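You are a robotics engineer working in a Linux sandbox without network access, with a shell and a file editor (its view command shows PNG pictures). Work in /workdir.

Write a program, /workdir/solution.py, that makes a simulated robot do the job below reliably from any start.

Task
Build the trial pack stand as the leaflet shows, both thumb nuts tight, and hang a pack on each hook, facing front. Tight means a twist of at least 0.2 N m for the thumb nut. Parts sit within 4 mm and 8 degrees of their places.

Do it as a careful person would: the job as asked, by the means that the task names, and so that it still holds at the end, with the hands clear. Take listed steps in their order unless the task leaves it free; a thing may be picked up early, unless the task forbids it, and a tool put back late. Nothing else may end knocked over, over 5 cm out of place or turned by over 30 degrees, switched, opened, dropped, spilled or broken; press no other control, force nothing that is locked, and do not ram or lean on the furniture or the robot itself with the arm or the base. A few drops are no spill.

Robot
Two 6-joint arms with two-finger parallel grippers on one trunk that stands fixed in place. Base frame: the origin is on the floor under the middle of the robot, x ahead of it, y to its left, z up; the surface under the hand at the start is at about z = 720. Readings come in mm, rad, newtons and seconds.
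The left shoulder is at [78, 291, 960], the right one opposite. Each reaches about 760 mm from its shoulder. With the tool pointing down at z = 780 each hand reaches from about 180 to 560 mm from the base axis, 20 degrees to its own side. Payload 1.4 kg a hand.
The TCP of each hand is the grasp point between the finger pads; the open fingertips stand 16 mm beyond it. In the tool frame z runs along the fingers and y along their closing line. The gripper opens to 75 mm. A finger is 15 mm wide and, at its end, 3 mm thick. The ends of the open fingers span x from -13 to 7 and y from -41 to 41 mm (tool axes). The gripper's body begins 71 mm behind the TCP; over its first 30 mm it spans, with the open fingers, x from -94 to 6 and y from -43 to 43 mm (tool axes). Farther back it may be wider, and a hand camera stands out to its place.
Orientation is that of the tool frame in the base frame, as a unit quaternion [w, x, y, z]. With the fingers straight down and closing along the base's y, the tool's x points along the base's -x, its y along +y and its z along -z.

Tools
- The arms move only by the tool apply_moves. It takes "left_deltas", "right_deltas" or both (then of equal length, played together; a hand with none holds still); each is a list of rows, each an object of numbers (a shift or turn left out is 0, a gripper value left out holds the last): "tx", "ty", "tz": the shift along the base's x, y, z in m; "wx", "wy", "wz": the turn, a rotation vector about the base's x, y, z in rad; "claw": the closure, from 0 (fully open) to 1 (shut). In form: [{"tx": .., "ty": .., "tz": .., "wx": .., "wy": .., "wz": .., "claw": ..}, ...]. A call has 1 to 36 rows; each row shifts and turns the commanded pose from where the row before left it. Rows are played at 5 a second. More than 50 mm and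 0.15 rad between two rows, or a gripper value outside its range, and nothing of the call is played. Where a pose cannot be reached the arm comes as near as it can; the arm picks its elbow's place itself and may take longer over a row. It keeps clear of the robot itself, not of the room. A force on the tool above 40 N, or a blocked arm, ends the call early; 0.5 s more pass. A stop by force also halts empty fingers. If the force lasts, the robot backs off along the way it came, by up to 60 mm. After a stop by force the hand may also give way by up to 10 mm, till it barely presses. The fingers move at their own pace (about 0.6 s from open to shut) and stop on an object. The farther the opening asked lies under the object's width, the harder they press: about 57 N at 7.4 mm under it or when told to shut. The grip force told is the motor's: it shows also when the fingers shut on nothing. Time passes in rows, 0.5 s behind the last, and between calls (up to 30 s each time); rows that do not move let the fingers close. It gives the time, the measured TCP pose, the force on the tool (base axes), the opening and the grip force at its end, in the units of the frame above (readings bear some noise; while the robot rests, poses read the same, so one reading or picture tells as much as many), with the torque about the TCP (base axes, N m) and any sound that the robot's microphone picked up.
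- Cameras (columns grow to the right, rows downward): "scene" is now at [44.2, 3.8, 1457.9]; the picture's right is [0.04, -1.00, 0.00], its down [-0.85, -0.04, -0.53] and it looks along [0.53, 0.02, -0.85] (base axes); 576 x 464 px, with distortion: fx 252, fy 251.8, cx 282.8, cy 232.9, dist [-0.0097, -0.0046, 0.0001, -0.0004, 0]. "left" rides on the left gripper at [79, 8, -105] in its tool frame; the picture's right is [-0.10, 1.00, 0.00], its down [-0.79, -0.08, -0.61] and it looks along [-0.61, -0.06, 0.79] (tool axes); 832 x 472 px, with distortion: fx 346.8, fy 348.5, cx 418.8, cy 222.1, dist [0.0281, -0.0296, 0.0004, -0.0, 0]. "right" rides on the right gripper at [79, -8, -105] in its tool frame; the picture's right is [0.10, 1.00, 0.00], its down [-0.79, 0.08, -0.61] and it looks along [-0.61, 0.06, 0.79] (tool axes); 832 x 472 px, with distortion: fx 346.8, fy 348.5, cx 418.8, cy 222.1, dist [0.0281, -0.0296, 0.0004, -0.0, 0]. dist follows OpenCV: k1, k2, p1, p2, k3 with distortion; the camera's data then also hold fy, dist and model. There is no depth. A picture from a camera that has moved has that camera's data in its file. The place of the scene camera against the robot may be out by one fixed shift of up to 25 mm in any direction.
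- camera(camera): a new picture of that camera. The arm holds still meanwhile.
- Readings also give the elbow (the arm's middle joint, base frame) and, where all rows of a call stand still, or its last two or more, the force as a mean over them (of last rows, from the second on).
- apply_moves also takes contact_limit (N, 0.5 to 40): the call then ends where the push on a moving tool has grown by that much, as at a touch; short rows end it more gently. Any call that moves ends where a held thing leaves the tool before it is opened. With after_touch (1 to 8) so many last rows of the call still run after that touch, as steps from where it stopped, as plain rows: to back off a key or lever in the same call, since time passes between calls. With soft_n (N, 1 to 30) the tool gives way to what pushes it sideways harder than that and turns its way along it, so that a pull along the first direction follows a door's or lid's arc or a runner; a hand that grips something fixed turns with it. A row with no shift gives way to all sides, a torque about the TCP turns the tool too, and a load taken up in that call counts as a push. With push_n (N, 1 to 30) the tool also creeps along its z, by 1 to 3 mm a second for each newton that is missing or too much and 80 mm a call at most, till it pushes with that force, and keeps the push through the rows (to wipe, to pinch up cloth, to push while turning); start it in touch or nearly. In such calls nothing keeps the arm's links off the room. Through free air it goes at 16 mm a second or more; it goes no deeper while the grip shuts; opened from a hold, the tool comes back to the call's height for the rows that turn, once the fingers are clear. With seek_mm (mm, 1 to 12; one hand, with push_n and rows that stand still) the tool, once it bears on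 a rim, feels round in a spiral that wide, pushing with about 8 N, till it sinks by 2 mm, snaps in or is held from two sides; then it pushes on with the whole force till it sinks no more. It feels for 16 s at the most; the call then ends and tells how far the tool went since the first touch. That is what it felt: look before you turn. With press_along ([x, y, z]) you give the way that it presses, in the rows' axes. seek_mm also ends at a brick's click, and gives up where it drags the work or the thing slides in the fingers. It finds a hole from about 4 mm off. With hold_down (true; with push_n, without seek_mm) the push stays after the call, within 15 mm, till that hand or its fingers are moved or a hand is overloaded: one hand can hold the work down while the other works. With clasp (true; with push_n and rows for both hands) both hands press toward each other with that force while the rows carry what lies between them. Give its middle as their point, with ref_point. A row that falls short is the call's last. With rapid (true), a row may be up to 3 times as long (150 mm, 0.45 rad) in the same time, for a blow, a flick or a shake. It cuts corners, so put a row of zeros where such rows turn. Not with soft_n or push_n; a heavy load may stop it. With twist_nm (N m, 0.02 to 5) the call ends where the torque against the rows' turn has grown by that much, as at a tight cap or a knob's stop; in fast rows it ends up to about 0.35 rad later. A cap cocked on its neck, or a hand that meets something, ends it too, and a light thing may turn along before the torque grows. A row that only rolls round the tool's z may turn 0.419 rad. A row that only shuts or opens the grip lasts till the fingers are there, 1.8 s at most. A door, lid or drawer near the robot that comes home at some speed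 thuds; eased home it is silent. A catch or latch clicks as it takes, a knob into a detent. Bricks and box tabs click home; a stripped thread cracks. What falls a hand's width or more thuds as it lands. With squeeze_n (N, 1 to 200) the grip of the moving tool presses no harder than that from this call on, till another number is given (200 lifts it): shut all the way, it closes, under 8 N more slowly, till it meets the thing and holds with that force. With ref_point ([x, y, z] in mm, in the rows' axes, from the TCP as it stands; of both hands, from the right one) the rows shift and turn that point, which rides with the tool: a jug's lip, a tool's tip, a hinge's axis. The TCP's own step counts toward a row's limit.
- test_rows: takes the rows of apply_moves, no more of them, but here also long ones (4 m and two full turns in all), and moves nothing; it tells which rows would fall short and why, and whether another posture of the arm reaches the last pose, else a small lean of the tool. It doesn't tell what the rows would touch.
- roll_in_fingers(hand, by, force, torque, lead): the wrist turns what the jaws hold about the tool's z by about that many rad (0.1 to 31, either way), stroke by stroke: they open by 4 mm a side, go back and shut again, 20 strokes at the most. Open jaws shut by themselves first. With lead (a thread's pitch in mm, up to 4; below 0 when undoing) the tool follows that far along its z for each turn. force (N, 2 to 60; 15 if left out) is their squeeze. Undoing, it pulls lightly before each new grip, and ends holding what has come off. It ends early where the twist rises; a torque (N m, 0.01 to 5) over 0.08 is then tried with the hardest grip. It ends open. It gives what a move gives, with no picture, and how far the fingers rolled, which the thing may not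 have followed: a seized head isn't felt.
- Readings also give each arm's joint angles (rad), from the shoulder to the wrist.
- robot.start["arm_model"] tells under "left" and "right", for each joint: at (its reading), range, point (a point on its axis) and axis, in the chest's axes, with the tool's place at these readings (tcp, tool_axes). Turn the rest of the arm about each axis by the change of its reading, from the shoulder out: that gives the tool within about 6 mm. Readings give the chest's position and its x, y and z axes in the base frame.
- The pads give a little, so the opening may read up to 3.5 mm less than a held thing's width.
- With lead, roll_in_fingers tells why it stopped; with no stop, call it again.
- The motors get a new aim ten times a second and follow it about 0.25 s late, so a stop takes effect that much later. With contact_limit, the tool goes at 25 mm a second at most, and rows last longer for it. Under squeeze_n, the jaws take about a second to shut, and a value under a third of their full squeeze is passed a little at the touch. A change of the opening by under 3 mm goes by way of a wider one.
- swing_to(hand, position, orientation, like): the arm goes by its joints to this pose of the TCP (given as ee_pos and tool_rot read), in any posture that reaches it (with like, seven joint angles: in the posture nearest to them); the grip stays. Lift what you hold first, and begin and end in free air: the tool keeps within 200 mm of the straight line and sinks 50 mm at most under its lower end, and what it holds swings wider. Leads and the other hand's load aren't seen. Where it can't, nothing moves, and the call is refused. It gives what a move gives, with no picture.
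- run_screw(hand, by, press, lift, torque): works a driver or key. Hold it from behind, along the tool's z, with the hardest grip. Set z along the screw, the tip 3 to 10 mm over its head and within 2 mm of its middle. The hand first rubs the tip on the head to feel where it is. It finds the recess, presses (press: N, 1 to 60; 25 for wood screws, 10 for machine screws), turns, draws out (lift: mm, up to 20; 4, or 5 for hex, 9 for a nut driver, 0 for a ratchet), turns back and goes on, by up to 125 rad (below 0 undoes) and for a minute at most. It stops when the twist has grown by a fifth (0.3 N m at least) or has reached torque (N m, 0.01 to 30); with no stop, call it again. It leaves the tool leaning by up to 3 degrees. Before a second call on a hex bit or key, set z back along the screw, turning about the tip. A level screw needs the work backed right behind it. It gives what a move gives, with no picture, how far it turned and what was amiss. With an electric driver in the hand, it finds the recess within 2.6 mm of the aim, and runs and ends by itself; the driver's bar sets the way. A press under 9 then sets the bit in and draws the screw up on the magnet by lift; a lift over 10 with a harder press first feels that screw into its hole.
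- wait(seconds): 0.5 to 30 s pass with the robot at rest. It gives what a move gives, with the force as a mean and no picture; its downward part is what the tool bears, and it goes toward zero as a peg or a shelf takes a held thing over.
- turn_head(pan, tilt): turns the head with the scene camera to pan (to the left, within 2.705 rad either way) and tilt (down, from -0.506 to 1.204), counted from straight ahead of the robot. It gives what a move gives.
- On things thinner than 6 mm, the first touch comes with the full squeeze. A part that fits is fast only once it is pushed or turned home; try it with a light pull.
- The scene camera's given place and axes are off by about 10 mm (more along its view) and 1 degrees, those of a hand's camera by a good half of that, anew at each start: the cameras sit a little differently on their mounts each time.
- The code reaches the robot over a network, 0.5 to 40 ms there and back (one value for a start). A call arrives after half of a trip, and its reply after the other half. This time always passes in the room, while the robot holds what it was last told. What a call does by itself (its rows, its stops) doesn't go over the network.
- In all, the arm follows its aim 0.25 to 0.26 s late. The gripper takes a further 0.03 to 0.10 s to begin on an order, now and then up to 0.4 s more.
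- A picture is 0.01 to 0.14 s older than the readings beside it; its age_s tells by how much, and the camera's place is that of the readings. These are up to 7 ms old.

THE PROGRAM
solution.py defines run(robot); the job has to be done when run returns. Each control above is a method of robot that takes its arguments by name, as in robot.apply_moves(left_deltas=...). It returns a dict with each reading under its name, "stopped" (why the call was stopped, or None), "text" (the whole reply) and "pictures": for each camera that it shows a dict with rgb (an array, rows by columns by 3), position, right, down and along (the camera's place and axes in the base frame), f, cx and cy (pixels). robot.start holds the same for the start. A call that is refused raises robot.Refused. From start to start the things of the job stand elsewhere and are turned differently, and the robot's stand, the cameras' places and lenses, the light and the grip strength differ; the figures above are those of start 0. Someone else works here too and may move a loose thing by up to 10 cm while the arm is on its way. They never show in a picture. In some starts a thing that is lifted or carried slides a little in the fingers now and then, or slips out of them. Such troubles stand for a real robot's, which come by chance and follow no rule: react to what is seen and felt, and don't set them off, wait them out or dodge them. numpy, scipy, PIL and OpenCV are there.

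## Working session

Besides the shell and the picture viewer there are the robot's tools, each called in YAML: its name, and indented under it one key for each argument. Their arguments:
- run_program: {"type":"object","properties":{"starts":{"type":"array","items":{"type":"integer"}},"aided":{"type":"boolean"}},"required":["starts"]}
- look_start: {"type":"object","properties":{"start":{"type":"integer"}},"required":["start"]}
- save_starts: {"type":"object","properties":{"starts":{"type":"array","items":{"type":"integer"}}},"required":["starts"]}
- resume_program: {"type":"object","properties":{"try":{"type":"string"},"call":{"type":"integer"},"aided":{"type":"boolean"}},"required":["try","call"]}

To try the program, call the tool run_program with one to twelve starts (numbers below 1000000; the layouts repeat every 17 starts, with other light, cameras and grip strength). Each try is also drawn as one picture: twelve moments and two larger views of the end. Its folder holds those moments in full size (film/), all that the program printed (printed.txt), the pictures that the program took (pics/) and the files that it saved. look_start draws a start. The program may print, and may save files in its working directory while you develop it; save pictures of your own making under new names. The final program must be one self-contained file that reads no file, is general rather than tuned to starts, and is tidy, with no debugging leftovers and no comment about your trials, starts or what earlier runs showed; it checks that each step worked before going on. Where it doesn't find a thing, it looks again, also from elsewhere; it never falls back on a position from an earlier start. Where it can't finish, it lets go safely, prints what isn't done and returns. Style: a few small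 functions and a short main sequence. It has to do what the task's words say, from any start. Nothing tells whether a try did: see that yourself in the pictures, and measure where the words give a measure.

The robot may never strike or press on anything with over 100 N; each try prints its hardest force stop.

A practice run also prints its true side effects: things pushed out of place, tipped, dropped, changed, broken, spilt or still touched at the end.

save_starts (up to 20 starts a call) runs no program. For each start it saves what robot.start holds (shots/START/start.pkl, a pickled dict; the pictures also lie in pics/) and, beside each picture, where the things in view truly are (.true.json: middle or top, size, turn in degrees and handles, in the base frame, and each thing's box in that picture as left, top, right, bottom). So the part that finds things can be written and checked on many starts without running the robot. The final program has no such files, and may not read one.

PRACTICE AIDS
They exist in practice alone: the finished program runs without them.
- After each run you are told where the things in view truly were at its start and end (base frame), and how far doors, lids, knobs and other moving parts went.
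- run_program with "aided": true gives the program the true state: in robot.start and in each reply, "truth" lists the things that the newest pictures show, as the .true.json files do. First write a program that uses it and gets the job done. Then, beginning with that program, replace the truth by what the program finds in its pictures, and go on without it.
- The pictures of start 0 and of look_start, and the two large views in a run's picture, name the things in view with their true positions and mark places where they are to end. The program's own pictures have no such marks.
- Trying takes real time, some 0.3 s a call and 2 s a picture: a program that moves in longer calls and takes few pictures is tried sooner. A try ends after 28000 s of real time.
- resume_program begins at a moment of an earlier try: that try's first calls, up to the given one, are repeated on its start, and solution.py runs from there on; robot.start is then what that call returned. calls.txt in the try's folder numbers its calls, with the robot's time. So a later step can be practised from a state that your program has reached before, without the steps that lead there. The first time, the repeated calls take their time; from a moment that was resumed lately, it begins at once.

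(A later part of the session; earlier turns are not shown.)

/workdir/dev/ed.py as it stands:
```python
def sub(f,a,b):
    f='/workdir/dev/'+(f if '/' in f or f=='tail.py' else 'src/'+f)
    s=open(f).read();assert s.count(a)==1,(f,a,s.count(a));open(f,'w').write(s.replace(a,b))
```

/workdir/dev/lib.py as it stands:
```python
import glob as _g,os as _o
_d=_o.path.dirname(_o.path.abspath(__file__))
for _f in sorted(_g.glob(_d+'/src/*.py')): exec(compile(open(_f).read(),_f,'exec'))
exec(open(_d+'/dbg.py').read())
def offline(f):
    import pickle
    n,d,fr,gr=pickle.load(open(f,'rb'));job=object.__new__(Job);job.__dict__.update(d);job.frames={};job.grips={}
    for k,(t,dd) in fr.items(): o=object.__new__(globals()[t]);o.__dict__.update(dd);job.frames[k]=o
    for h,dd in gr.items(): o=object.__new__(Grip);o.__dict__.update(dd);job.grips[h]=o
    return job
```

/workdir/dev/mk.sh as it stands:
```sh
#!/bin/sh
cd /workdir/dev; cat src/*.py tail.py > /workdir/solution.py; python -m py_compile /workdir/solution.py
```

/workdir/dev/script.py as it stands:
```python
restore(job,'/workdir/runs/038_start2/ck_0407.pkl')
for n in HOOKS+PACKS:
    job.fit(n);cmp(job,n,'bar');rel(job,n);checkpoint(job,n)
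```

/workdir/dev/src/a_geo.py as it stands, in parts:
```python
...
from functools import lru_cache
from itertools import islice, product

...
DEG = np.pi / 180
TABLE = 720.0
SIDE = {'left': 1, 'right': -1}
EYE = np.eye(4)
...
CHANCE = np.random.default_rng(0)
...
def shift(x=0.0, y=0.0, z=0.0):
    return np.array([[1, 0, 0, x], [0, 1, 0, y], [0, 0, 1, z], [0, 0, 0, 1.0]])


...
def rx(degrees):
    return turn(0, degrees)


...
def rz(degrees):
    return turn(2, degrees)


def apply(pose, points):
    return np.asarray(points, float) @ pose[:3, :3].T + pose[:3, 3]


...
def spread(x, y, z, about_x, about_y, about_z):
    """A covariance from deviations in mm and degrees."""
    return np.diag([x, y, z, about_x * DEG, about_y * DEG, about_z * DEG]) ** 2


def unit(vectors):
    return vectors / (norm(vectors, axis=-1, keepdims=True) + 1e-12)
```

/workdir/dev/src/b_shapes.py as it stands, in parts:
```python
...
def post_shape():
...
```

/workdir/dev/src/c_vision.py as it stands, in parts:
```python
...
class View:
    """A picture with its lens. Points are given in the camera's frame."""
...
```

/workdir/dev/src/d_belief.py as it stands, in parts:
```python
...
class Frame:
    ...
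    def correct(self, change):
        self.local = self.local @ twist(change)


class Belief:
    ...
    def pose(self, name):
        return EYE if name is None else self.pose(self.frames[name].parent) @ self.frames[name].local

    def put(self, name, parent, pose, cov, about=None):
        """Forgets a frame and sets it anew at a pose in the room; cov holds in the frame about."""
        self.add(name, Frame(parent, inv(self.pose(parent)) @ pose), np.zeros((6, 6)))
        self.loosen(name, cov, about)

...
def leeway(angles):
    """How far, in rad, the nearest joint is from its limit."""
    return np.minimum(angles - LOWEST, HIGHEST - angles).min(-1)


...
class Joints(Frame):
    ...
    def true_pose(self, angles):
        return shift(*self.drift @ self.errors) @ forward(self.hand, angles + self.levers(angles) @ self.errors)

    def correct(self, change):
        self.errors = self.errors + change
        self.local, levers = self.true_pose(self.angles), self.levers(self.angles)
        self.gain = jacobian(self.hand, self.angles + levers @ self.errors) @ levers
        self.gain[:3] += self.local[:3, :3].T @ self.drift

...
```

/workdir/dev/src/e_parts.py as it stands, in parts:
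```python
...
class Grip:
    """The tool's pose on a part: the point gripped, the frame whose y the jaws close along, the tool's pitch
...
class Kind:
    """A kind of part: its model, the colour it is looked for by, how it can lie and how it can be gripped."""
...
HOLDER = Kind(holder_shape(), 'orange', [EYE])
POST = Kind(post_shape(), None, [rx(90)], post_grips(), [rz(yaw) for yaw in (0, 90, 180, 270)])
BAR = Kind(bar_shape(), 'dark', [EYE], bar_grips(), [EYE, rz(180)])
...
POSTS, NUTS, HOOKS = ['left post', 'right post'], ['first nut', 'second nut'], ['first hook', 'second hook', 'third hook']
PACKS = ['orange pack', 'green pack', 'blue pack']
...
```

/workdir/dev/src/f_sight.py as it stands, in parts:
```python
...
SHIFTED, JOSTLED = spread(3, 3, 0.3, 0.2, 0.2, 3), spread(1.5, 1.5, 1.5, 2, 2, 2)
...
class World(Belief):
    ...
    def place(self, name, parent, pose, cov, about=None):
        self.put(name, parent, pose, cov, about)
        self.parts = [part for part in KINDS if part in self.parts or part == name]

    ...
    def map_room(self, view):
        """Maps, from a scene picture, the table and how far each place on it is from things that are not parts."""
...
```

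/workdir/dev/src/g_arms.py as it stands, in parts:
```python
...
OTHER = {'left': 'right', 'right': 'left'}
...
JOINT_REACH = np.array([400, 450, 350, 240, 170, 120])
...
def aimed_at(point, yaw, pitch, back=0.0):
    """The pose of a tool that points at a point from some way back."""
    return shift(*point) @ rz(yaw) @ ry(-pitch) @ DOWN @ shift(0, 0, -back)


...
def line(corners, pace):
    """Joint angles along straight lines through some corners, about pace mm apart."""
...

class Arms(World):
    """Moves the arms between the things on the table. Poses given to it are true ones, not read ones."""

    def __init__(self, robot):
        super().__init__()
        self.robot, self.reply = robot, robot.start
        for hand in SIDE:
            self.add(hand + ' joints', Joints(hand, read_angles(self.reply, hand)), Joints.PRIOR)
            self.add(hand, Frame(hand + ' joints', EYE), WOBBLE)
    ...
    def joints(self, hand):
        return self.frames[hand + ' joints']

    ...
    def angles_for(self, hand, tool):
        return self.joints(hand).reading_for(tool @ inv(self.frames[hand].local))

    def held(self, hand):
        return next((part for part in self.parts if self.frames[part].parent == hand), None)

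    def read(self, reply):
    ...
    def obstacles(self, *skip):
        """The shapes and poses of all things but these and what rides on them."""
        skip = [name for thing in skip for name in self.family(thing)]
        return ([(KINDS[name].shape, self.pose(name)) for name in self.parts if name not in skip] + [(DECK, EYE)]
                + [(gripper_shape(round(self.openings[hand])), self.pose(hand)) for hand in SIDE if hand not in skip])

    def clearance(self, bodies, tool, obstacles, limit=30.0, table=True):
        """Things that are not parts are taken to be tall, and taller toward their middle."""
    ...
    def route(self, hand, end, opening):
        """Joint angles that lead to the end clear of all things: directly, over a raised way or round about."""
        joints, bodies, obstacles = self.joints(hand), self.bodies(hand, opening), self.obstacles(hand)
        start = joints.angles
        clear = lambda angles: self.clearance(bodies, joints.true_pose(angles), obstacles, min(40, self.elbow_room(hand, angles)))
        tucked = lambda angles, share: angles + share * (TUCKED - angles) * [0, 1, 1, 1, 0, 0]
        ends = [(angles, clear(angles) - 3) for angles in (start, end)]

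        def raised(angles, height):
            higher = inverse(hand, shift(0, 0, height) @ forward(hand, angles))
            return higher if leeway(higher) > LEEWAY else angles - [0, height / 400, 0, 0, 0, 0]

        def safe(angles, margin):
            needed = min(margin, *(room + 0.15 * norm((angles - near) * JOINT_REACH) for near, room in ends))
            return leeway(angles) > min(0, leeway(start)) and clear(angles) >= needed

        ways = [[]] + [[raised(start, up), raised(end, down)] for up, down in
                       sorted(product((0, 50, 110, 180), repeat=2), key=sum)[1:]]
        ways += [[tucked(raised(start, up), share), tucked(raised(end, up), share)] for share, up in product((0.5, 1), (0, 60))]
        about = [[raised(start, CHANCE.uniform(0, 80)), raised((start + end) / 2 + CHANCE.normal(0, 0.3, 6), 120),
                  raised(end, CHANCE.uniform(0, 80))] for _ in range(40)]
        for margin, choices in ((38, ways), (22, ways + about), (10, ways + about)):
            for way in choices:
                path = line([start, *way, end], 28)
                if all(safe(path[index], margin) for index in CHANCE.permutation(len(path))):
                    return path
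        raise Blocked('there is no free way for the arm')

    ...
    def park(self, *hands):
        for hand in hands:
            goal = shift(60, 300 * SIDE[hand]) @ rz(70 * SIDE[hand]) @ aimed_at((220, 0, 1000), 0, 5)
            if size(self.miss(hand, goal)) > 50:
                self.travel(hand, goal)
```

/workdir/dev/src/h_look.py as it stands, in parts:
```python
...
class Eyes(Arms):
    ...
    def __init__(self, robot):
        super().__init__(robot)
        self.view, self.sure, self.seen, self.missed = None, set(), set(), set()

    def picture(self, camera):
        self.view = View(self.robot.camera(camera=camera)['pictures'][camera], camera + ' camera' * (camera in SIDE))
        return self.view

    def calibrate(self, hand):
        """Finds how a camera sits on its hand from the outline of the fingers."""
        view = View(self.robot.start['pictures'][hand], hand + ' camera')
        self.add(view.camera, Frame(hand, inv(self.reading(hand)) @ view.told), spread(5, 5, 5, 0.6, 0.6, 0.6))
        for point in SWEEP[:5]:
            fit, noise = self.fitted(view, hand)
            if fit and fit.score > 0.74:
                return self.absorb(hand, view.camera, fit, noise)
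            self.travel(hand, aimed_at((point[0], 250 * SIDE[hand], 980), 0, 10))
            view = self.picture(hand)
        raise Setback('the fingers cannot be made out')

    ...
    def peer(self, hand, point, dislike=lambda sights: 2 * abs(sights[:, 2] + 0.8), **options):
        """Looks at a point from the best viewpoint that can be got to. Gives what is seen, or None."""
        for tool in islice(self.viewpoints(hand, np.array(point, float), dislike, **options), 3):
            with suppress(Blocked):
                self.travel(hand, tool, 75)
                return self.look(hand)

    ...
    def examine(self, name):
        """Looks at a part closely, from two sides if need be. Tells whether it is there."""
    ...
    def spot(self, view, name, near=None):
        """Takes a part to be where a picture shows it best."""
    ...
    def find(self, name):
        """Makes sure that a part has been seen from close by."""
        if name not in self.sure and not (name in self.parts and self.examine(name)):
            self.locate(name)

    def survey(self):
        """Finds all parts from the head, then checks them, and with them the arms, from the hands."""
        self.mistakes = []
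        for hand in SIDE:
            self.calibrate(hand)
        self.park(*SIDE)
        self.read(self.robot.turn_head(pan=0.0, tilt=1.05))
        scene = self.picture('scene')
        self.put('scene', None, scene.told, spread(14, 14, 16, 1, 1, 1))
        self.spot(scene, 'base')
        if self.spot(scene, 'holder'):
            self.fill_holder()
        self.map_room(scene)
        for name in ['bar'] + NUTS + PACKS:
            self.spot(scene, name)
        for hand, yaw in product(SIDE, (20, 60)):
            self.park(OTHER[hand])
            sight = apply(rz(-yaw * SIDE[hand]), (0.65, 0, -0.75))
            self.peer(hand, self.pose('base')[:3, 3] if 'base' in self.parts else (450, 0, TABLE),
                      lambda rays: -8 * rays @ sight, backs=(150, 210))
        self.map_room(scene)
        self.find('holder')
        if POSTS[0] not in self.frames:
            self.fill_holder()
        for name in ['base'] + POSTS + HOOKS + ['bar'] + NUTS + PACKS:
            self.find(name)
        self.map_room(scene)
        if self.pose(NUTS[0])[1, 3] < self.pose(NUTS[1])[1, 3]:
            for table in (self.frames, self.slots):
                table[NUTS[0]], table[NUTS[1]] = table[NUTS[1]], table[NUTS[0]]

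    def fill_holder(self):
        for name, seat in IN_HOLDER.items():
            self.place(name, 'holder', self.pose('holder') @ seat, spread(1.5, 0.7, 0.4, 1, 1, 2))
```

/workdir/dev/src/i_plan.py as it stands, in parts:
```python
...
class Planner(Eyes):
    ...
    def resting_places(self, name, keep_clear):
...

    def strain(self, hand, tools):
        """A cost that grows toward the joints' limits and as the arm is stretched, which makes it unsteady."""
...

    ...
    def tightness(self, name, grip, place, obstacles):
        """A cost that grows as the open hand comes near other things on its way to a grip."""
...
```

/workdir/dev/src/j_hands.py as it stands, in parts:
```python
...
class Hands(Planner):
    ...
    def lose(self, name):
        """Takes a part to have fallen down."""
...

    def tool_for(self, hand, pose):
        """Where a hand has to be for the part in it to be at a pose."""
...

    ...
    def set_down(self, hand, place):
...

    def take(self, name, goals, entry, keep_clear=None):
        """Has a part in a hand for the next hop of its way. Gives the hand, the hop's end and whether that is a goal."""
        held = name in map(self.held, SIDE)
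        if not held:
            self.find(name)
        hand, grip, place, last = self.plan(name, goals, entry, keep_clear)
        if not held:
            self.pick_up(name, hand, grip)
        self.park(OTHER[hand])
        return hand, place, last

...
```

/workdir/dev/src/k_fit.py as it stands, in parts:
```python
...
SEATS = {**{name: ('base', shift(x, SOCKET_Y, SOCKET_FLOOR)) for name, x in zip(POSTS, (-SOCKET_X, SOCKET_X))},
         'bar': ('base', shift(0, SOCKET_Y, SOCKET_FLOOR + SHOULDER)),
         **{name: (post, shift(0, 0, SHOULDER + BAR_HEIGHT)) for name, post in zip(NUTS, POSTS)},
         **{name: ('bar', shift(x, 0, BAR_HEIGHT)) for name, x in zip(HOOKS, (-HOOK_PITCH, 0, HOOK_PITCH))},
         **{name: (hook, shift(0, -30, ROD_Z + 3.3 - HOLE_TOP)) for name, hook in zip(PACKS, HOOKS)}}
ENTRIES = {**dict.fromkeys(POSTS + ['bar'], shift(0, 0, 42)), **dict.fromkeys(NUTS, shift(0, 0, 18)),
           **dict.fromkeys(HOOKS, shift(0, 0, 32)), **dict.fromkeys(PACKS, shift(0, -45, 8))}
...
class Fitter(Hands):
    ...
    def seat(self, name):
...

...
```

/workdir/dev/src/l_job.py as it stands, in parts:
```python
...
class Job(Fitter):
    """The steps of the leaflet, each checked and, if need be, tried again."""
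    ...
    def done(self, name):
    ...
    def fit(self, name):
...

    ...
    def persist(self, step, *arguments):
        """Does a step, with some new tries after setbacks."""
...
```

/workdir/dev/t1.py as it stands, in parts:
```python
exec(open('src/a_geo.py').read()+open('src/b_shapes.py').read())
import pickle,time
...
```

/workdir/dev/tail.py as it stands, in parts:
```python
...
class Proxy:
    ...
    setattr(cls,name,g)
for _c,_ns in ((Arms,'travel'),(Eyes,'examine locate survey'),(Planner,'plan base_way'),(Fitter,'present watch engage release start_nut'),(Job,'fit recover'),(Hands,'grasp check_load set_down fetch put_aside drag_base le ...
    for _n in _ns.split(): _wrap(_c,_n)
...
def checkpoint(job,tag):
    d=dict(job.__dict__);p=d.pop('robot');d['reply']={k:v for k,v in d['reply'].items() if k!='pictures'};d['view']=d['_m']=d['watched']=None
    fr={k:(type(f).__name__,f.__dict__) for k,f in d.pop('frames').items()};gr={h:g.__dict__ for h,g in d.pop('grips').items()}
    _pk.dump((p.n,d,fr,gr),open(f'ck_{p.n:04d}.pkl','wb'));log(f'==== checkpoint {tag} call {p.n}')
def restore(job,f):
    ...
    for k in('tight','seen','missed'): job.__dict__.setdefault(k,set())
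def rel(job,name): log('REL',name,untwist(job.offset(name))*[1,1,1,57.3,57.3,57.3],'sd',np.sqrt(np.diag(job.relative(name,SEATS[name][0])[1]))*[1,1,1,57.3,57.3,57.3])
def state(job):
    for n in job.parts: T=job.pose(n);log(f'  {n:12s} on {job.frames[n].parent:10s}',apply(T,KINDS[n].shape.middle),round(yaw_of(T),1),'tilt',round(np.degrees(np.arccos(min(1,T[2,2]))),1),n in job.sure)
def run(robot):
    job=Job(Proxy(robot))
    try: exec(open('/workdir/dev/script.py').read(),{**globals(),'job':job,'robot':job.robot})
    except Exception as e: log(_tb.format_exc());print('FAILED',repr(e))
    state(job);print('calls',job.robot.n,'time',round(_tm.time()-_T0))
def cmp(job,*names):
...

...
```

resume_program:
  try: "038_start2"
  call: 407
  aided: true

```text
start 2: the program ran to its end; ended at 909 s after 248 calls; force stops 0; side effects: hooks pack is still touched; picture: runs/040_start2/film.png
truly, at the start (base frame, mm): stand base middle [598.0, 98.0, 739.0], turned -93.0 degrees; stand post middle [608.0, -122.0, 809.0], turned -75.0 degrees; stand post middle [629.0, -199.0, 809.0], turned -75.0 degrees; crossbar middle [412.0, 43.0, 731.0], turned -89.0 degrees; display hook middle [514.0, -135.0, 755.0], turned -75.0 degrees; vitamin d pack middle [614.0, 373.0, 767.0], turned -100.0 degrees; display hook middle [528.0, -185.0, 755.0], turned -75.0 degrees; probiotic pack middle [410.0, 213.0, 767.0], turned -5.0 degrees; display hook middle [542.0, -235.0, 755.0], turned -75.0 degrees; melatonin pack middle [477.0, 252.0, 767.0], turned 174.0 degrees; thumb nut middle [351.0, 219.0, 728.0], turned 6.0 degrees; thumb nut middle [351.0, 29.0, 728.0], turned 71.0 degrees; magnesium bottle middle [375.0, -425.0, 764.0], turned -80.0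 degrees; biotin bottle middle [405.0, -340.0, 758.0], turned -105.0 degrees; turmeric bottle middle [465.0, -425.0, 763.0], turned -65.0 degrees; brown carton left bottom flap middle [395.0, -580.0, 728.0], turned to 0.0 degrees (shut 90.0, open 0.0)
truly, at the end (base frame, mm): stand base middle [438.0, 34.0, 739.0], turned -87.0 degrees; stand post middle [460.0, 157.0, 807.0], turned 1.0 degrees; stand post middle [475.0, -86.0, 807.0], turned -86.0 degrees; crossbar middle [468.0, 36.0, 869.0], turned -87.0 degrees; display hook middle [435.0, 107.0, 868.0], turned -87.0 degrees; vitamin d pack middle [614.0, 373.0, 811.0], turned -100.0 degrees; display hook middle [440.0, 33.0, 868.0], turned -87.0 degrees; probiotic pack middle [512.0, 469.0, 767.0], turned 18.0 degrees; display hook middle [444.0, -38.0, 868.0], turned -87.0 degrees; melatonin pack middle [541.0, 329.0, 767.0], turned -112.0 degrees; thumb nut middle [460.0, 157.0, 886.0], turned 11.0 degrees; thumb nut middle [346.0, -193.0, 728.0], turned 163.0 degrees; magnesium bottle middle [375.0, -425.0, 764.0], turned -80.0 degrees; brown carton left bottom flap middle [395.0, -580.0, 728.0], turned to 0.0 degrees (shut 90.0, open 0.0); brown carton front bottom flap middle [391.0, -610.0, 722.0], turned to 0.0 degrees (shut 90.0, open 0.0); biotin bottle middle [405.0, -340.0, 758.0], turned -105.0 degrees
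truly, parts that move: brown carton left bottom flap turns from 90 (shut) to 0 (open) degrees: 0 at the start, 0 to 0 on the way, 0 at the end; brown carton front bottom flap turns from 90 (shut) to 0 (open) degrees: 0 at the start, 0 to 0 on the way, 0 at the end
FAILED Blocked('there is no free way for the arm')
calls 655 time 461
```

```bash
cd /workdir; ./dev/lg 040 . 130 | grep -v " on \|travel\|check_load\| sink \| plan \| fetch \|let_go\|^ #[0-9]* \(left\|right\)"| head -130
```

```text
#407 fit first hook
#407 grasp first hook right grip(p30 w12.6 b14)
#427 set_down right [ 388.9 -152.9 742.6]
#436 grasp first hook left grip(p10 w12.6 b12)
#456 present left
#459 engage left 
 GLANCE [ 0.1 -0.3 6.8] [-0.6 -0.2 0.2] sd 0.80 ERR [-0.2 -0.2 -0.6]
 GLANCE [ 0.2 -0.3 -6.1] [-0.5 -0.5 0.2] sd 1.08 ERR [-0. -0.2 -0.5]
 GLANCE [-0.5 0.8 0.1] [1.1 0.7 0.3] sd 1.93 ERR [ 0.3 0.2 -1.5]
#480 release left 
 TRUE first hook [435.0, 107.0, 868.0] -87.0 2 err [-1.8 -0.3 -1.3] -86.7
 TRUE bar [468.0, 36.0, 869.0] -87.0 0 err [-2. -0.4 -0.1] -86.7
REL first hook [ 0.1 -0.1 0.1 0.3 0.3 0. ] sd [0.8 0.2 1. 1. 1.1 0.6]
==== checkpoint first hook call 483
#483 fit second hook
#483 grasp second hook right grip(p10 w12.6 b12)
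#505 set_down right [336.8 10.9 742.6]
#516 grasp second hook left grip(p20 w12.6 b13)
#536 present left
#539 engage left 
 GLANCE [ 0. -0.2 6.5] [-0.5 0.3 0. ] sd 0.92 ERR [0.6 0.1 0.5]
 GLANCE [-0.3 -0.1 -6.9] [-0.6 0.4 0.2] sd 0.88 ERR [-0.5 0.4 0.1]
 GLANCE [ 0.9 0. -0.4] [ 0.9 -1. 0.4] sd 0.86 ERR [-0.1 -0.2 -1.1]
#561 release left 
 TRUE second hook [440.0, 33.0, 868.0] -87.0 2 err [-1.6 -0.3 -0.8] -86.5
 TRUE bar [468.0, 36.0, 869.0] -87.0 0 err [-1.1 -0.6 -0.3] -86.7
REL second hook [ 0.9 -0.1 0. 0.4 -0.4 0.2] sd [0.9 0.2 0.8 0.8 1. 0.6]
==== checkpoint second hook call 564
#564 fit third hook
#564 grasp third hook right grip(p0 w12.6 b11)
#582 set_down right [ 402.3 -251.2 742.6]
#592 grasp third hook right grip(p30 w12.6 b14)
#608 present right
#611 engage right 
 GLANCE [ 1. -0.6 3.1] [-0.1 -0.5 0.1] sd 1.07 ERR [0.8 0.2 0.3]
 GLANCE [-0. -0. -6.7] [ 0.2 -0.7 0.2] sd 0.95 ERR [ 0.7 -0.2 0.5]
 GLANCE [-1.6 -0.6 0.4] [ 0.2 1.1 -0.1] sd 1.26 ERR [-0.2 -0.6 -0.3]
#632 release right 
 TRUE third hook [444.0, -38.0, 868.0] -87.0 2 err [-1.5 -1.8 -0.3] -86.6
 TRUE bar [468.0, 36.0, 869.0] -87.0 0 err [-1.4 -1.1 -0.4] -86.4
REL third hook [ 0.2 -0.2 0.7 0. 0.3 -0.1] sd [1. 0.2 0.7 0.7 1.1 0.7]
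==== checkpoint third hook call 635
#635 fit orange pack
#635 grasp orange pack left grip(p40 w48 b13)
#655 present left
Traceback (most recent call last):
<run_path>.Blocked: there is no free way for the arm
```

```bash
cd /workdir/dev; python3 - <<'E'
from ed import sub
sub('tail.py',"print('FAILED',repr(e))","print('FAILED',repr(e));checkpoint(job,'failed')")
sub('tail.py',"def rel(job","""_fi=Job.fit;_rc=Job.recover
def _fit(self,name): checkpoint(self,name);_fi(self,name);cmp(self,name);rel(self,name)
def _recover(self): checkpoint(self,'setback');_rc(self)
Job.fit=_fit;Job.recover=_recover
def rel(job""")
E
cat > t15.py <<'E'
from lib import *
job=offline('/workdir/runs/040_start2/ck_0635.pkl');name='orange pack';hand='left'
g=Grip((0,0,47),rz(90),48,40,13)
job.openings[hand]=46
tool=shift(0,0,45)@job.pose(name)@g.pose
J=job.joints(hand);J.angles=job.angles_for(hand,tool);J.correct(0)
job.place(name,hand,shift(0,0,45)@job.pose(name),SHIFTED)
R=job.joints('right');R.angles=job.angles_for('right',shift(60,-300)@rz(-70)@aimed_at((220,0,1000),0,5));R.correct(0)
goal=job.tool_for(hand,job.seat(name)@shift(*15*unit(ENTRIES[name][:3,3]))@ENTRIES[name])
end=job.angles_for(hand,goal);print(J.angles/DEG,end/DEG,goal[:3,3])
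bodies,obs=job.bodies(hand),job.obstacles(hand)
for a in line([J.angles,end],40): print(J.true_pose(a)[:3,3],round(leeway(a),2),round(job.clearance(bodies,J.true_pose(a),obs,40)))
t=time.time()
try: print(len(job.route(hand,end,None)))
except Blocked: print('blocked')
print(time.time()-t)
E
python3 t15.py
```

```text
[11.4 42.4 88.6  6.7 14.4 16.7] [-43.    9.1 132.    4.9 -27.8 -38.6] [364.3 102.2 845.2]
[595.2 343.5 823.5] 1.16 29
[584.2 313.2 825.9] 1.21 26
[571.2 284.5 828.1] 1.27 22
[556.6 257.6 830.3] 1.29 21
[540.5 232.7 832.4] 1.23 20
[523.  209.7 834.3] 1.18 2
[504.5 188.8 836.2] 1.12 -2
[485.2 170.1 837.8] 1.07 -2
[465.3 153.5 839.4] 1.02 -5
[445.  139.1 840.8] 0.96 -3
[424.5 126.9 842.1] 0.91 -1
[404.1 116.7 843.2] 0.85 1
[383.9 108.5 844.2] 0.8 5
[364.2 102.3 845.2] 0.75 17
33
0.7899289131164551
```

```bash
cd /workdir/dev; python3 - <<'E'
from ed import sub
sub('a_geo.py','from itertools import islice, product','from itertools import islice, product, takewhile')
sub('g_arms.py','''        about = [[raised(start, CHANCE.uniform(0, 80)), raised((start + end) / 2 + CHANCE.normal(0, 0.3, 6), 120),
                  raised(end, CHANCE.uniform(0, 80))] for _ in range(40)]
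        for margin, choices in ((38, ways), (22, ways + about), (10, ways + about)):
            for way in choices:
                path = line([start, *way, end], 28)
                if all(safe(path[index], margin) for index in CHANCE.permutation(len(path))):
                    return path
''','''        for margin in (38, 22, 10):
            for way in ways:
                path = line([start, *way, end], 28)
                if all(safe(angles, margin) for angles in CHANCE.permutation(path)):
                    return path
            if margin < 30 and (path := roundabout(start, end, lambda angles: safe(angles, margin))):
                return path
''')
sub('g_arms.py','''class Arms(World):''','''def roundabout(start, end, free):
    """A path of free joint angles, found by growing trees from both ends and then cutting corners; or None."""
    trees = [[start]], [[end]]
    for round_ in range(150):
        aim, tips = CHANCE.normal(start + CHANCE.uniform() * (end - start) - [0, 0.2, 0, 0, 0, 0], 0.35), [None, None]
        for side in (round_ % 2, 1 - round_ % 2):
            branch = min(trees[side], key=lambda branch: norm((branch[-1] - aim) * JOINT_REACH))
            for angles in takewhile(free, line([branch[-1], aim], 28)):
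                trees[side].append(branch := branch + [angles])
            aim, tips[side] = branch[-1], branch
        if np.allclose(tips[0][-1], tips[1][-1]):
            path = tips[0] + tips[1][-2::-1] if len(tips[1]) > 1 else tips[0]
            for _ in range(25):
                first, last = np.sort(CHANCE.choice(len(path), 2, replace=False))
                if all(map(free, CHANCE.permutation(cut := line([path[first], path[last]], 28)))):
                    path[first + 1:last + 1] = cut
            return path[1:]


class Arms(World):''')
E
cat >> t15.py <<'E'
for _ in range(5):
    t=time.time();p=job.route(hand,end,None);print(len(p),round(time.time()-t,1),np.allclose(p[-1],end),min(round(job.clearance(bodies,J.true_pose(a),obs,40)) for a in p))
E
python3 t15.py | tail -7
cat > script.py <<'E'
restore(job,'/workdir/runs/040_start2/ck_0635.pkl')
for n in PACKS: job.fit(n)
E
./mk.sh
```

```text
38
0.8738470077514648
37 0.8 True 17
32 0.7 True 17
31 0.5 True 17
36 0.5 True 17
35 0.6 True 17
```

resume_program:
  try: "040_start2"
  call: 635
  aided: true

```text
start 2: the program ran to its end; ended at 1044 s after 147 calls; force stops 0; side effects: none; picture: runs/041_start2/film.png
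truly, at the start (base frame, mm): stand base middle [598.0, 98.0, 739.0], turned -93.0 degrees; stand post middle [608.0, -122.0, 809.0], turned -75.0 degrees; stand post middle [629.0, -199.0, 809.0], turned -75.0 degrees; crossbar middle [412.0, 43.0, 731.0], turned -89.0 degrees; display hook middle [514.0, -135.0, 755.0], turned -75.0 degrees; vitamin d pack middle [614.0, 373.0, 767.0], turned -100.0 degrees; display hook middle [528.0, -185.0, 755.0], turned -75.0 degrees; probiotic pack middle [410.0, 213.0, 767.0], turned -5.0 degrees; display hook middle [542.0, -235.0, 755.0], turned -75.0 degrees; melatonin pack middle [477.0, 252.0, 767.0], turned 174.0 degrees; thumb nut middle [351.0, 219.0, 728.0], turned 6.0 degrees; thumb nut middle [351.0, 29.0, 728.0], turned 71.0 degrees; magnesium bottle middle [375.0, -425.0, 764.0], turned -80.0 degrees; biotin bottle middle [405.0, -340.0, 758.0], turned -105.0 degrees; turmeric bottle middle [465.0, -425.0, 763.0], turned -65.0 degrees; brown carton left bottom flap middle [395.0, -580.0, 728.0], turned to 0.0 degrees (shut 90.0, open 0.0)
truly, at the end (base frame, mm): stand base middle [438.0, 34.0, 739.0], turned -87.0 degrees; stand post middle [460.0, 157.0, 807.0], turned 2.0 degrees; stand post middle [475.0, -86.0, 807.0], turned -86.0 degrees; crossbar middle [468.0, 36.0, 869.0], turned -86.0 degrees; display hook middle [435.0, 107.0, 867.0], turned -86.0 degrees; vitamin d pack middle [436.0, 107.0, 825.0], turned -87.0 degrees; display hook middle [439.0, 35.0, 867.0], turned -86.0 degrees; probiotic pack middle [437.0, 34.0, 825.0], turned -87.0 degrees; display hook middle [444.0, -38.0, 867.0], turned -86.0 degrees; melatonin pack middle [442.0, -38.0, 825.0], turned -87.0 degrees; thumb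 nut middle [460.0, 157.0, 886.0], turned 11.0 degrees; thumb nut middle [346.0, -193.0, 728.0], turned 163.0 degrees; parts holder middle [561.0, -176.0, 742.0], turned -75.0 degrees; biotin bottle middle [405.0, -340.0, 758.0], turned -105.0 degrees; ginkgo bottle middle [505.0, -340.0, 761.0], turned -90.0 degrees; magnesium bottle middle [375.0, -425.0, 764.0], turned -80.0 degrees
truly, parts that move: brown carton left bottom flap turns from 90 (shut) to 0 (open) degrees: 0 at the start, 0 to 0 on the way, 0 at the end; brown carton front bottom flap turns from 90 (shut) to 0 (open) degrees: 0 at the start, 0 to 0 on the way, 0 at the end
calls 782 time 536
```

```bash
cd /workdir; ./dev/lg 041 . 130 | grep -v " on \|travel\|check_load\| sink \| plan \| fetch \|let_go"| head -100
```

```text
==== checkpoint orange pack call 635
#635 fit orange pack
#635 grasp orange pack left grip(p40 w48 b13)
 #640 left orap:85 blup:81 grep:42
 #643 left blup:66 orap:82 grep:-
 #655 left orap:71 blup:68
#655 present left
 #658 left basb:74 holh:83 blup:77 orap:71 rigp:62 thih:74 barb:88 lefp:63
 #661 left basb:74 orap:70 rigp:65 thih:78 barb:84 lefp:59 sech:77
 GLANCE [ 1.3 -14.6 0.9] [0. 0.3 0.2] sd 2.14 ERR [-1.4 -0.7 0.2]
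 #664 left basb:75 orap:71 rigp:64 thih:77 barb:83 lefp:66 sech:79
 GLANCE [ 0.1 -6.4 -0.5] [-0.2 0.4 0.3] sd 0.89 ERR [-1.2 -0.6 -0.1]
 #667 left basb:74 orap:71 rigp:66 thih:79 lefp:66 barb:85 sech:78
 GLANCE [ 0. 4. -1.4] [-0.1 0.3 0.4] sd 0.79 ERR [-1.9 -1.2 -0.8]
 #670 left basb:75 orap:71 rigp:67 thih:82 lefp:63 barb:88 sech:77 firh:79
 GLANCE [ 1.1 13.7 -3.2] [-0.5 0.4 0.8] sd 2.54 ERR [-1.5 -0.4 0.4]
 #674 left basb:70 orap:64 rigp:63 barb:78 lefp:63 thih:80 sech:73 firh:67
 GLANCE [-0.2 0.5 1. ] [-0.1 0.6 0.2] sd 1.94 ERR [-0.2 -1.1 -0.2]
#674 release left 
 #677 left holh:78 blup:79 basb:69 orap:84 barb:68 rigp:72 lefp:60 thih:77 sech:72 firh:72 firn:86
 TRUE orange pack [436.0, 108.0, 826.0] -87.0 1 err [-2.3 -1.5 -0.7] -86.6
REL orange pack [ 0.2 1.3 0.3 0.5 -0.1 -0.1] sd [1.1 1.6 0.4 0.7 0.7 1. ]
==== checkpoint green pack call 677
#677 fit green pack
#677 grasp green pack left grip(p10 w48 b0)
 #680 left grep:79
 #684 left grep:77
 #695 left grep:73
#695 set_down left [430. 400. 720.]
 #698 left blup:83 grep:72
 #704 left blup:83 grep:81
#704 grasp green pack left grip(p60 w48 b0)
 #707 left blup:83 grep:84
 #710 left blup:79 grep:82
 #717 left grep:70 blup:77
#717 present left
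 #720 left holh:81 blup:76 basb:76 orap:82 grep:72 rigp:72 lefp:63 barb:71 thih:86 firn:73 firh:66
 #724 left basb:75 orap:81 grep:72 rigp:71 lefp:74 barb:73 firn:64 thih:94 firh:59
 GLANCE [ 0.5 -14.2 -0.1] [-0.4 0.1 0.2] sd 1.32 ERR [-1.2 0.9 1.6]
 #727 left basb:72 orap:79 grep:72 rigp:68 lefp:75 barb:70 thih:88 firn:65 firh:59
 GLANCE [-0.8 -6.5 -0.9] [-0.7 0.1 0.3] sd 1.19 ERR [-0.8 0.4 2. ]
 #730 left basb:73 orap:77 grep:72 rigp:70 lefp:78 barb:68 thih:87 firn:63 firh:56
 GLANCE [ 0.4 3.9 -1. ] [-0.3 -0.1 0.1] sd 1.17 ERR [-0.9 1. 1.2]
 #733 left orap:76 basb:71 grep:74 rigp:63 barb:70 lefp:77 firn:63 thih:77 firh:67 sech:68
 GLANCE [ 0.2 13.3 -4.6] [-0.1 0. 0.3] sd 0.69 ERR [-0.7 0.6 1.9]
 #737 left orap:71 basb:65 grep:73 rigp:59 barb:59 lefp:71 firn:61 firh:68 thih:63 sech:66
 GLANCE [ 0.4 -0.5 1.7] [-0.2 -0.1 0.5] sd 2.31 ERR [-1.2 2.4 0.5]
#737 release left 
 #740 left holh:80 orap:83 blup:79 grep:85 rigp:68 basb:69 barb:77 lefp:75 thih:85 firn:67 sech:78 firh:67
 TRUE green pack [437.0, 34.0, 825.0] -87.0 1 err [-1.5 -0.9 0.3] -87.1
REL green pack [-0.2 -2.3 0.4 -0.7 -0.2 0.7] sd [1.2 1. 0.2 0.7 0.9 1.3]
==== checkpoint blue pack call 740
#740 fit blue pack
#740 grasp blue pack left grip(p60 w48 b0)
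 #744 left blup:85 basb:68 lefp:58 orap:81 barb:64 firh:69 firn:65 sech:67
 #748 left blup:83 lefp:76 basb:64 barb:68 firh:79 firn:70
 #760 left blup:70 firn:56 basb:- barb:75
#760 present left
 #763 left holh:75 orap:73 basb:64 grep:81 blup:69 lefp:70 firh:71 barb:75 rigp:80 firn:69 sech:68
 #766 left orap:71 grep:79 basb:70 blup:70 rigp:75 firh:66 lefp:72 barb:76 firn:68 sech:70
 GLANCE [ 0.4 -15.4 0. ] [0.1 0.5 0.1] sd 1.24 ERR [-0.5 2.7 2. ]
 #769 left orap:71 grep:78 blup:69 basb:68 rigp:71 firh:61 barb:72 lefp:62 firn:70 sech:71
 GLANCE [ 1. -6.5 -0.5] [0.4 0.6 0.1] sd 0.66 ERR [0.5 1.7 1.6]
 #772 left grep:78 orap:70 blup:73 basb:55 rigp:85 firh:61 barb:73 sech:73 firn:81 lefp:-
 GLANCE [-0.7 4. -1.5] [ 0.3 0.4 -0.1] sd 0.62 ERR [0.3 1.2 0.9]
 #775 left grep:73 orap:64 blup:70 basb:66 rigp:86 firh:63 barb:71 sech:69 thih:78 firn:-
 GLANCE [ 0.1 12.9 -5.3] [ 0.3 0.3 -0. ] sd 0.57 ERR [-0.4 2.1 1.3]
 #779 left grep:69 blup:70 orap:61 rigp:86 basb:70 firh:62 sech:77 barb:63 thih:75
 GLANCE [-0.2 1.4 0.5] [ 0.7 0.5 -0.4] sd 3.97 ERR [-0.3 2.2 0.3]
#779 release left 
 #782 left holh:80 orap:73 grep:81 blup:86 rigp:84 barb:79 firh:72 basb:58 lefp:66 thih:87 firn:72 sech:66
 TRUE blue pack [442.0, -38.0, 825.0] -87.0 2 err [-1.8 -1.5 0.3] -86.5
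REL blue pack [ 0.1 -2. 0.1 -0.9 0.1 -0.1] sd [1.2 1.6 0.4 0.9 0.8 1.4]
```

```bash
cd /workdir/dev; python3 - <<'E'
from ed import sub
sub('e_parts.py',"POST = Kind(post_shape(), None, [rx(90)]","POST = Kind(post_shape(), None, [EYE, rx(90)]")
sub('h_look.py','''        view = View(self.robot.start['pictures'][hand], hand + ' camera')
''','''        view = self.picture(hand)
''')
s=open('src/h_look.py').read()
a=s.index('    def survey');b=s.index('    def fill_holder')
s=s[:a]+'''    def survey(self):
        """Finds the parts from the head, then checks them, and with them the arms, from the hands."""
        for hand in SIDE:
            self.calibrate(hand)
        self.park(*SIDE)
        self.read(self.robot.turn_head(pan=0.0, tilt=1.05))
        self.scene = self.picture('scene')
        self.put('scene', None, self.scene.told, spread(14, 14, 16, 1, 1, 1))
        self.spot(self.scene, 'base')
        if self.spot(self.scene, 'holder'):
            self.fill_holder()
        self.map_room(self.scene)
        for name in ['bar'] + NUTS + PACKS:
            self.spot(self.scene, name)
        for hand, yaw in product(SIDE, (20, 60)):
            self.park(OTHER[hand])
            sight = apply(rz(-yaw * SIDE[hand]), (0.65, 0, -0.75))
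            self.peer(hand, self.pose('base')[:3, 3] if 'base' in self.parts else (450, 0, TABLE),
                      lambda rays: -8 * rays @ sight, backs=(150, 210))
        self.map_room(self.scene)

    def take_stock(self):
        """Has every part seen from close by, and gives each hand the nut on its own side."""
        self.find('holder')
        if POSTS[0] not in self.frames:
            self.fill_holder()
        for name in ['base'] + POSTS + HOOKS + ['bar'] + NUTS + PACKS:
            self.find(name)
        self.map_room(self.scene)
        if self.pose(NUTS[0])[1, 3] < self.pose(NUTS[1])[1, 3]:
            for table in (self.frames, self.slots):
                table[NUTS[0]], table[NUTS[1]] = table[NUTS[1]], table[NUTS[0]]

'''+s[b:]
s=s.replace("        self.view, self.sure, self.seen, self.missed = None, set(), set(), set()","        self.view, self.scene, self.mistakes = None, None, []\n        self.sure, self.seen, self.missed = set(), set(), set()")
open('src/h_look.py','w').write(s)
sub('j_hands.py','''    def take(self''','''    def unload(self, hand):
        """Puts what a hand holds down wherever there is room."""
        name = self.held(hand)
        places = sorted(self.resting_places(name, []), key=lambda place: float(self.strain(hand, self.tool_for(hand, place))))
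        for place in places[:30]:
            if self.tightness(name, self.grips[hand], place, self.obstacles(hand)) < np.inf:
                with suppress(Blocked):
                    return self.set_down(hand, place)

    def take(self''')
s=open('src/l_job.py').read().rstrip()+'''

    def inspect(self):
        """Looks at the stand from the front; a pack that does not hang there any more is to be hung anew."""
        stand = self.pose('bar') @ shift(0, -30, -30)
        self.park('right')
        seen = self.peer('left', stand[:3, 3], lambda rays: -5 * rays @ stand[:3, :3] @ (0, 0.85, -0.5), backs=(120, 170))
        for name in PACKS:
            if name not in (seen or ()) and not self.examine(name):
                self.lose(name)

    def finish(self):
        """Empties the hands, gets them clear and tells how things stand."""
        for hand in SIDE:
            with suppress(Setback):
                if self.held(hand):
                    self.persist(self.unload, hand)
            with suppress(Setback):
                self.park(hand)
        left_over = [name for name in SEATS if not self.done(name)]
        print(f'Not done: {", ".join(left_over)}.' if left_over else 'The stand is built and the packs hang on it.')


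def run(robot):
    job = Job(robot)
    with suppress(Setback):
        for step in (job.survey, job.take_stock, job.set_base):
            job.persist(step)
        for name in SEATS:
            job.persist(job.fit, name)
        job.persist(job.inspect)
        for name in PACKS:
            job.persist(job.fit, name)
    job.finish()


'''
open('src/l_job.py','w').write(s)
sub('tail.py',"def run(robot):\n    job=Job(Proxy(robot))","_run=run\ndef whole(job,*steps):\n    with suppress(Setback):\n        for step in steps: checkpoint(job,step);job.persist(getattr(job,step))\n        for name in SEATS:\n            if not job.done(name): job.persist(job.fit,name)\n        job.persist(job.inspect)\n        for name in PACKS:\n            if not job.done(name): job.persist(job.fit,name)\n    job.finish()\ndef run(robot):\n    job=Job(Proxy(robot))")
sub('tail.py',"d['view']=d['_m']=d['watched']=None","d['view']=d['_m']=d['watched']=d['scene']=None")
sub('tail.py',"examine locate survey","examine locate survey take_stock")
sub('tail.py',"(Job,'fit recover')","(Job,'fit recover set_base inspect')")
E
echo "whole(job,'survey','take_stock','set_base')" > script.py; ./mk.sh; cp -r src bak/src_1200
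```

```text
(no output)
```

run_program:
  starts: [0,1,3,5]
  aided: true

```text
start 0: the program ran to its end; ended at 1055 s after 797 calls; force stops 1, the hardest at 40 N; side effects: none; picture: runs/042_start0/film.png
truly, at the start (base frame, mm): stand base middle [556.0, -2.0, 739.0], turned -173.0 degrees; stand post middle [608.0, -176.0, 809.0], turned -99.0 degrees; stand post middle [596.0, -255.0, 809.0], turned -99.0 degrees; crossbar middle [380.0, 14.0, 731.0], turned -91.0 degrees; display hook middle [517.0, -150.0, 755.0], turned -99.0 degrees; vitamin d pack middle [457.0, 259.0, 767.0], turned -58.0 degrees; display hook middle [509.0, -201.0, 755.0], turned -99.0 degrees; probiotic pack middle [316.0, 219.0, 767.0], turned -108.0 degrees; display hook middle [501.0, -253.0, 755.0], turned -99.0 degrees; melatonin pack middle [492.0, 124.0, 767.0], turned -78.0 degrees; thumb nut middle [334.0, 67.0, 728.0], turned 5.0 degrees; thumb nut middle [358.0, -200.0, 728.0], turned 95.0 degrees; parts holder middle [542.0, -206.0, 742.0], turned -99.0 degrees; biotin bottle middle [355.0, -440.0, 758.0], turned -105.0 degrees; ginkgo bottle middle [455.0, -440.0, 761.0], turned -90.0 degrees; magnesium bottle middle [325.0, -525.0, 764.0], turned -80.0 degrees
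truly, at the end (base frame, mm): stand base middle [424.0, 42.0, 739.0], turned -105.0 degrees; stand post middle [484.0, 152.0, 807.0], turned -15.0 degrees; stand post middle [421.0, -83.0, 807.0], turned -15.0 degrees; crossbar middle [580.0, 251.0, 731.0], turned -36.0 degrees; display hook middle [516.0, -150.0, 755.0], turned -99.0 degrees; vitamin d pack middle [457.0, 259.0, 767.0], turned -58.0 degrees; display hook middle [509.0, -201.0, 755.0], turned -99.0 degrees; probiotic pack middle [316.0, 219.0, 767.0], turned -108.0 degrees; display hook middle [501.0, -253.0, 755.0], turned -99.0 degrees; melatonin pack middle [384.0, 309.0, 767.0], turned -152.0 degrees; thumb nut middle [323.0, 150.0, 728.0], turned 36.0 degrees; thumb nut middle [358.0, -200.0, 728.0], turned 95.0 degrees; magnesium bottle middle [325.0, -525.0, 764.0], turned -80.0 degrees; biotin bottle middle [355.0, -440.0, 758.0], turned -105.0 degrees; turmeric bottle middle [415.0, -525.0, 763.0], turned -65.0 degrees; brown carton left bottom flap middle [345.0, -680.0, 728.0], turned to 0.0 degrees (shut 90.0, open 0.0)
truly, parts that move: brown carton left bottom flap turns from 90 (shut) to 0 (open) degrees: 0 at the start, 0 to 0 on the way, 0 at the end
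Setback: the base has not got to its place.
Setback: the base is not where it was.
Setback: the base has not got to its place.
Setback: the seat of the bar is not to be seen.
Setback: the seat of the bar is not to be seen.
Setback: the seat of the bar is not to be seen.
Setback: the seat of the bar is not to be seen.
Setback: the seat of the bar is not to be seen.
Setback: the arm was stopped: stopped in row 2 (right hand): the force on the tool passed its limit at 40 N (the readings are from after the stop); the commanded pose is now the measured one.
Not done: left post, right post, bar, first nut, second nut, first hook, second hook, third hook, orange pack, green pack, blue pack.
calls 797 time 1515

start 1: the program ran to its end; ended at 254 s after 202 calls; force stops 0; side effects: none; picture: runs/042_start1/film.png
truly, at the start (base frame, mm): stand base middle [441.0, 55.0, 739.0], turned -96.0 degrees; stand post middle [397.0, -159.0, 809.0], turned -81.0 degrees; stand post middle [409.0, -238.0, 809.0], turned -81.0 degrees; crossbar middle [321.0, 71.0, 731.0], turned -85.0 degrees; display hook middle [302.0, -161.0, 755.0], turned -81.0 degrees; vitamin d pack middle [367.0, 353.0, 767.0], turned -5.0 degrees; display hook middle [310.0, -213.0, 755.0], turned -81.0 degrees; probiotic pack middle [234.0, 228.0, 767.0], turned 134.0 degrees; display hook middle [318.0, -264.0, 755.0], turned -81.0 degrees; melatonin pack middle [387.0, 253.0, 767.0], turned -55.0 degrees; thumb nut middle [209.0, 96.0, 728.0], turned 34.0 degrees; thumb nut middle [207.0, -23.0, 728.0], turned -116.0 degrees; parts holder middle [344.0, -208.0, 742.0], turned -81.0 degrees; leaflet middle [649.0, 83.0, 853.0], turned -89.0 degrees; ginkgo bottle middle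 [355.0, -390.0, 761.0], turned -90.0 degrees; biotin bottle middle [255.0, -390.0, 758.0], turned -105.0 degrees
truly, at the end (base frame, mm): stand base middle [440.0, 55.0, 739.0], turned -96.0 degrees; stand post middle [397.0, -159.0, 809.0], turned -81.0 degrees; stand post middle [409.0, -238.0, 809.0], turned -81.0 degrees; crossbar middle [273.0, 28.0, 731.0], turned -92.0 degrees; display hook middle [302.0, -161.0, 755.0], turned -81.0 degrees; vitamin d pack middle [367.0, 353.0, 767.0], turned -5.0 degrees; display hook middle [310.0, -213.0, 755.0], turned -81.0 degrees; probiotic pack middle [234.0, 228.0, 767.0], turned 134.0 degrees; display hook middle [318.0, -264.0, 755.0], turned -81.0 degrees; melatonin pack middle [387.0, 253.0, 767.0], turned -55.0 degrees; thumb nut middle [209.0, 96.0, 728.0], turned 34.0 degrees; thumb nut middle [207.0, -23.0, 728.0], turned -116.0 degrees; magnesium bottle middle [225.0, -475.0, 764.0], turned -80.0 degrees; biotin bottle middle [255.0, -390.0, 758.0], turned -105.0 degrees; turmeric bottle middle [315.0, -475.0, 763.0], turned -65.0 degrees; brown carton left bottom flap middle [245.0, -630.0, 728.0], turned to 0.0 degrees (shut 90.0, open 0.0)
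truly, parts that move: brown carton left bottom flap turns from 90 (shut) to 0 (open) degrees: 0 at the start, 0 to 0 on the way, 0 at the end
Setback: the base is not where it was.
Setback: the base is not where it was.
Setback: the base is not where it was.
Setback: the base is not where it was.
Setback: the base is not where it was.
Setback: the base is not where it was.
Not done: left post, right post, bar, first nut, second nut, first hook, second hook, third hook, orange pack, green pack, blue pack.
calls 202 time 413

start 3: the program ran to its end; ended at 241 s after 177 calls; force stops 4, the hardest at 54 N; side effects: hooks pack is still touched; picture: runs/042_start3/film.png
truly, at the start (base frame, mm): stand base middle [505.0, -27.0, 739.0], turned -64.0 degrees; stand post middle [494.0, -257.0, 809.0], turned -72.0 degrees; stand post middle [519.0, -334.0, 809.0], turned -72.0 degrees; crossbar middle [334.0, -37.0, 731.0], turned -91.0 degrees; display hook middle [402.0, -275.0, 755.0], turned -72.0 degrees; vitamin d pack middle [372.0, 294.0, 767.0], turned 41.0 degrees; display hook middle [418.0, -324.0, 755.0], turned -72.0 degrees; probiotic pack middle [363.0, 215.0, 767.0], turned 92.0 degrees; display hook middle [434.0, -374.0, 755.0], turned -72.0 degrees; melatonin pack middle [537.0, 168.0, 767.0], turned 164.0 degrees; thumb nut middle [290.0, 136.0, 728.0], turned 79.0 degrees; thumb nut middle [279.0, 46.0, 728.0], turned -37.0 degrees; parts holder middle [449.0, -314.0, 742.0], turned -72.0 degrees; ginkgo bottle middle [405.0, -490.0, 761.0], turned -90.0 degrees; biotin bottle middle [305.0, -490.0, 758.0], turned -105.0 degrees; leaflet middle [758.0, -102.0, 853.0], turned -89.0 degrees
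truly, at the end (base frame, mm): stand base middle [488.0, 44.0, 739.0], turned -70.0 degrees; stand post middle [494.0, -257.0, 809.0], turned -72.0 degrees; stand post middle [519.0, -334.0, 809.0], turned -72.0 degrees; crossbar middle [281.0, -149.0, 731.0], turned -102.0 degrees; display hook middle [402.0, -275.0, 755.0], turned -72.0 degrees; vitamin d pack middle [372.0, 294.0, 767.0], turned 41.0 degrees; display hook middle [418.0, -324.0, 755.0], turned -72.0 degrees; probiotic pack middle [363.0, 215.0, 767.0], turned 92.0 degrees; display hook middle [434.0, -374.0, 755.0], turned -72.0 degrees; melatonin pack middle [122.0, 486.0, 978.0], turned 159.0 degrees; thumb nut middle [290.0, 136.0, 728.0], turned 79.0 degrees; thumb nut middle [279.0, 46.0, 728.0], turned -37.0 degrees; magnesium bottle middle [275.0, -575.0, 764.0], turned -80.0 degrees; biotin bottle middle [305.0, -490.0, 758.0], turned -105.0 degrees; turmeric bottle middle [365.0, -575.0, 763.0], turned -65.0 degrees; ginkgo bottle middle [405.0, -490.0, 761.0], turned -90.0 degrees
truly, parts that move: brown carton left bottom flap turns from 90 (shut) to 0 (open) degrees: 0 at the start, 0 to 0 on the way, 0 at the end
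Setback: the base is not where it was.
Setback: the arm was stopped: stopped in row 1 (left hand): the force on the tool passed its limit at 40 N (the readings are from after the stop); the commanded pose is now the measured one.
Setback: the arm was stopped: stopped in row 1 (left hand): the force on the tool passed its limit at 54 N (the readings are from after the stop); the commanded pose is now the measured one.
Setback: the arm was stopped: stopped in row 1 (left hand): the force on the tool passed its limit at 50 N (the readings are from after the stop); the commanded pose is now the measured one.
Setback: the arm was stopped: stopped in row 1 (left hand): the force on the tool passed its limit at 40 N (the readings are from after the stop); the commanded pose is now the measured one.
Setback: the base is not where it was.
Not done: left post, right post, bar, first nut, second nut, first hook, second hook, third hook, orange pack, green pack, blue pack.
calls 177 time 413

start 5: the program ran to its end; ended at 1266 s after 974 calls; force stops 0; side effects: none; picture: runs/042_start5/film.png
truly, at the start (base frame, mm): stand base middle [627.0, -148.0, 739.0], turned 93.0 degrees; stand post middle [469.0, -222.0, 809.0], turned -91.0 degrees; stand post middle [468.0, -302.0, 809.0], turned -91.0 degrees; crossbar middle [483.0, -7.0, 731.0], turned -74.0 degrees; display hook middle [376.0, -208.0, 755.0], turned -91.0 degrees; vitamin d pack middle [390.0, 338.0, 767.0], turned -113.0 degrees; display hook middle [375.0, -260.0, 755.0], turned -91.0 degrees; probiotic pack middle [306.0, 224.0, 767.0], turned -175.0 degrees; display hook middle [374.0, -312.0, 755.0], turned -91.0 degrees; melatonin pack middle [521.0, 200.0, 767.0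], turned 81.0 degrees; thumb nut middle [365.0, 102.0, 728.0], turned 1.0 degrees; thumb nut middle [367.0, -56.0, 728.0], turned -70.0 degrees; parts holder middle [408.0, -261.0, 742.0], turned -91.0 degrees; biotin bottle middle [355.0, -440.0, 758.0], turned -105.0 degrees; ginkgo bottle middle [455.0, -440.0, 761.0], turned -90.0 degrees; magnesium bottle middle [325.0, -525.0, 764.0], turned -80.0 degrees
truly, at the end (base frame, mm): stand base middle [420.0, 4.0, 739.0], turned -94.0 degrees; stand post middle [457.0, 124.0, 807.0], turned -5.0 degrees; stand post middle [442.0, -120.0, 807.0], turned -96.0 degrees; crossbar middle [449.0, 2.0, 869.0], turned -94.0 degrees; display hook middle [426.0, 79.0, 868.0], turned -94.0 degrees; vitamin d pack middle [425.0, 79.0, 825.0], turned -94.0 degrees; display hook middle [421.0, 5.0, 868.0], turned -94.0 degrees; probiotic pack middle [419.0, 6.0, 825.0], turned -94.0 degrees; display hook middle [416.0, -68.0, 868.0], turned -94.0 degrees; melatonin pack middle [416.0, -68.0, 825.0], turned -94.0 degrees; thumb nut middle [457.0, 124.0, 886.0], turned 177.0 degrees; thumb nut middle [442.0, -120.0, 886.0], turned -51.0 degrees; magnesium bottle middle [325.0, -525.0, 764.0], turned -80.0 degrees; biotin bottle middle [355.0, -440.0, 758.0], turned -105.0 degrees; turmeric bottle middle [415.0, -525.0, 763.0], turned -65.0 degrees; brown carton left bottom flap middle [345.0, -680.0, 728.0], turned to 0.0 degrees (shut 90.0, open 0.0)
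truly, parts that move: brown carton left bottom flap turns from 90 (shut) to 0 (open) degrees: 0 at the start, 0 to 0 on the way, 0 at the end
Setback: the base is not where it was.
The first nut is tight: it bears 0.36 N m.
The second nut is tight: it bears 0.37 N m.
Not done: left post, right post.
calls 974 time 1803
```

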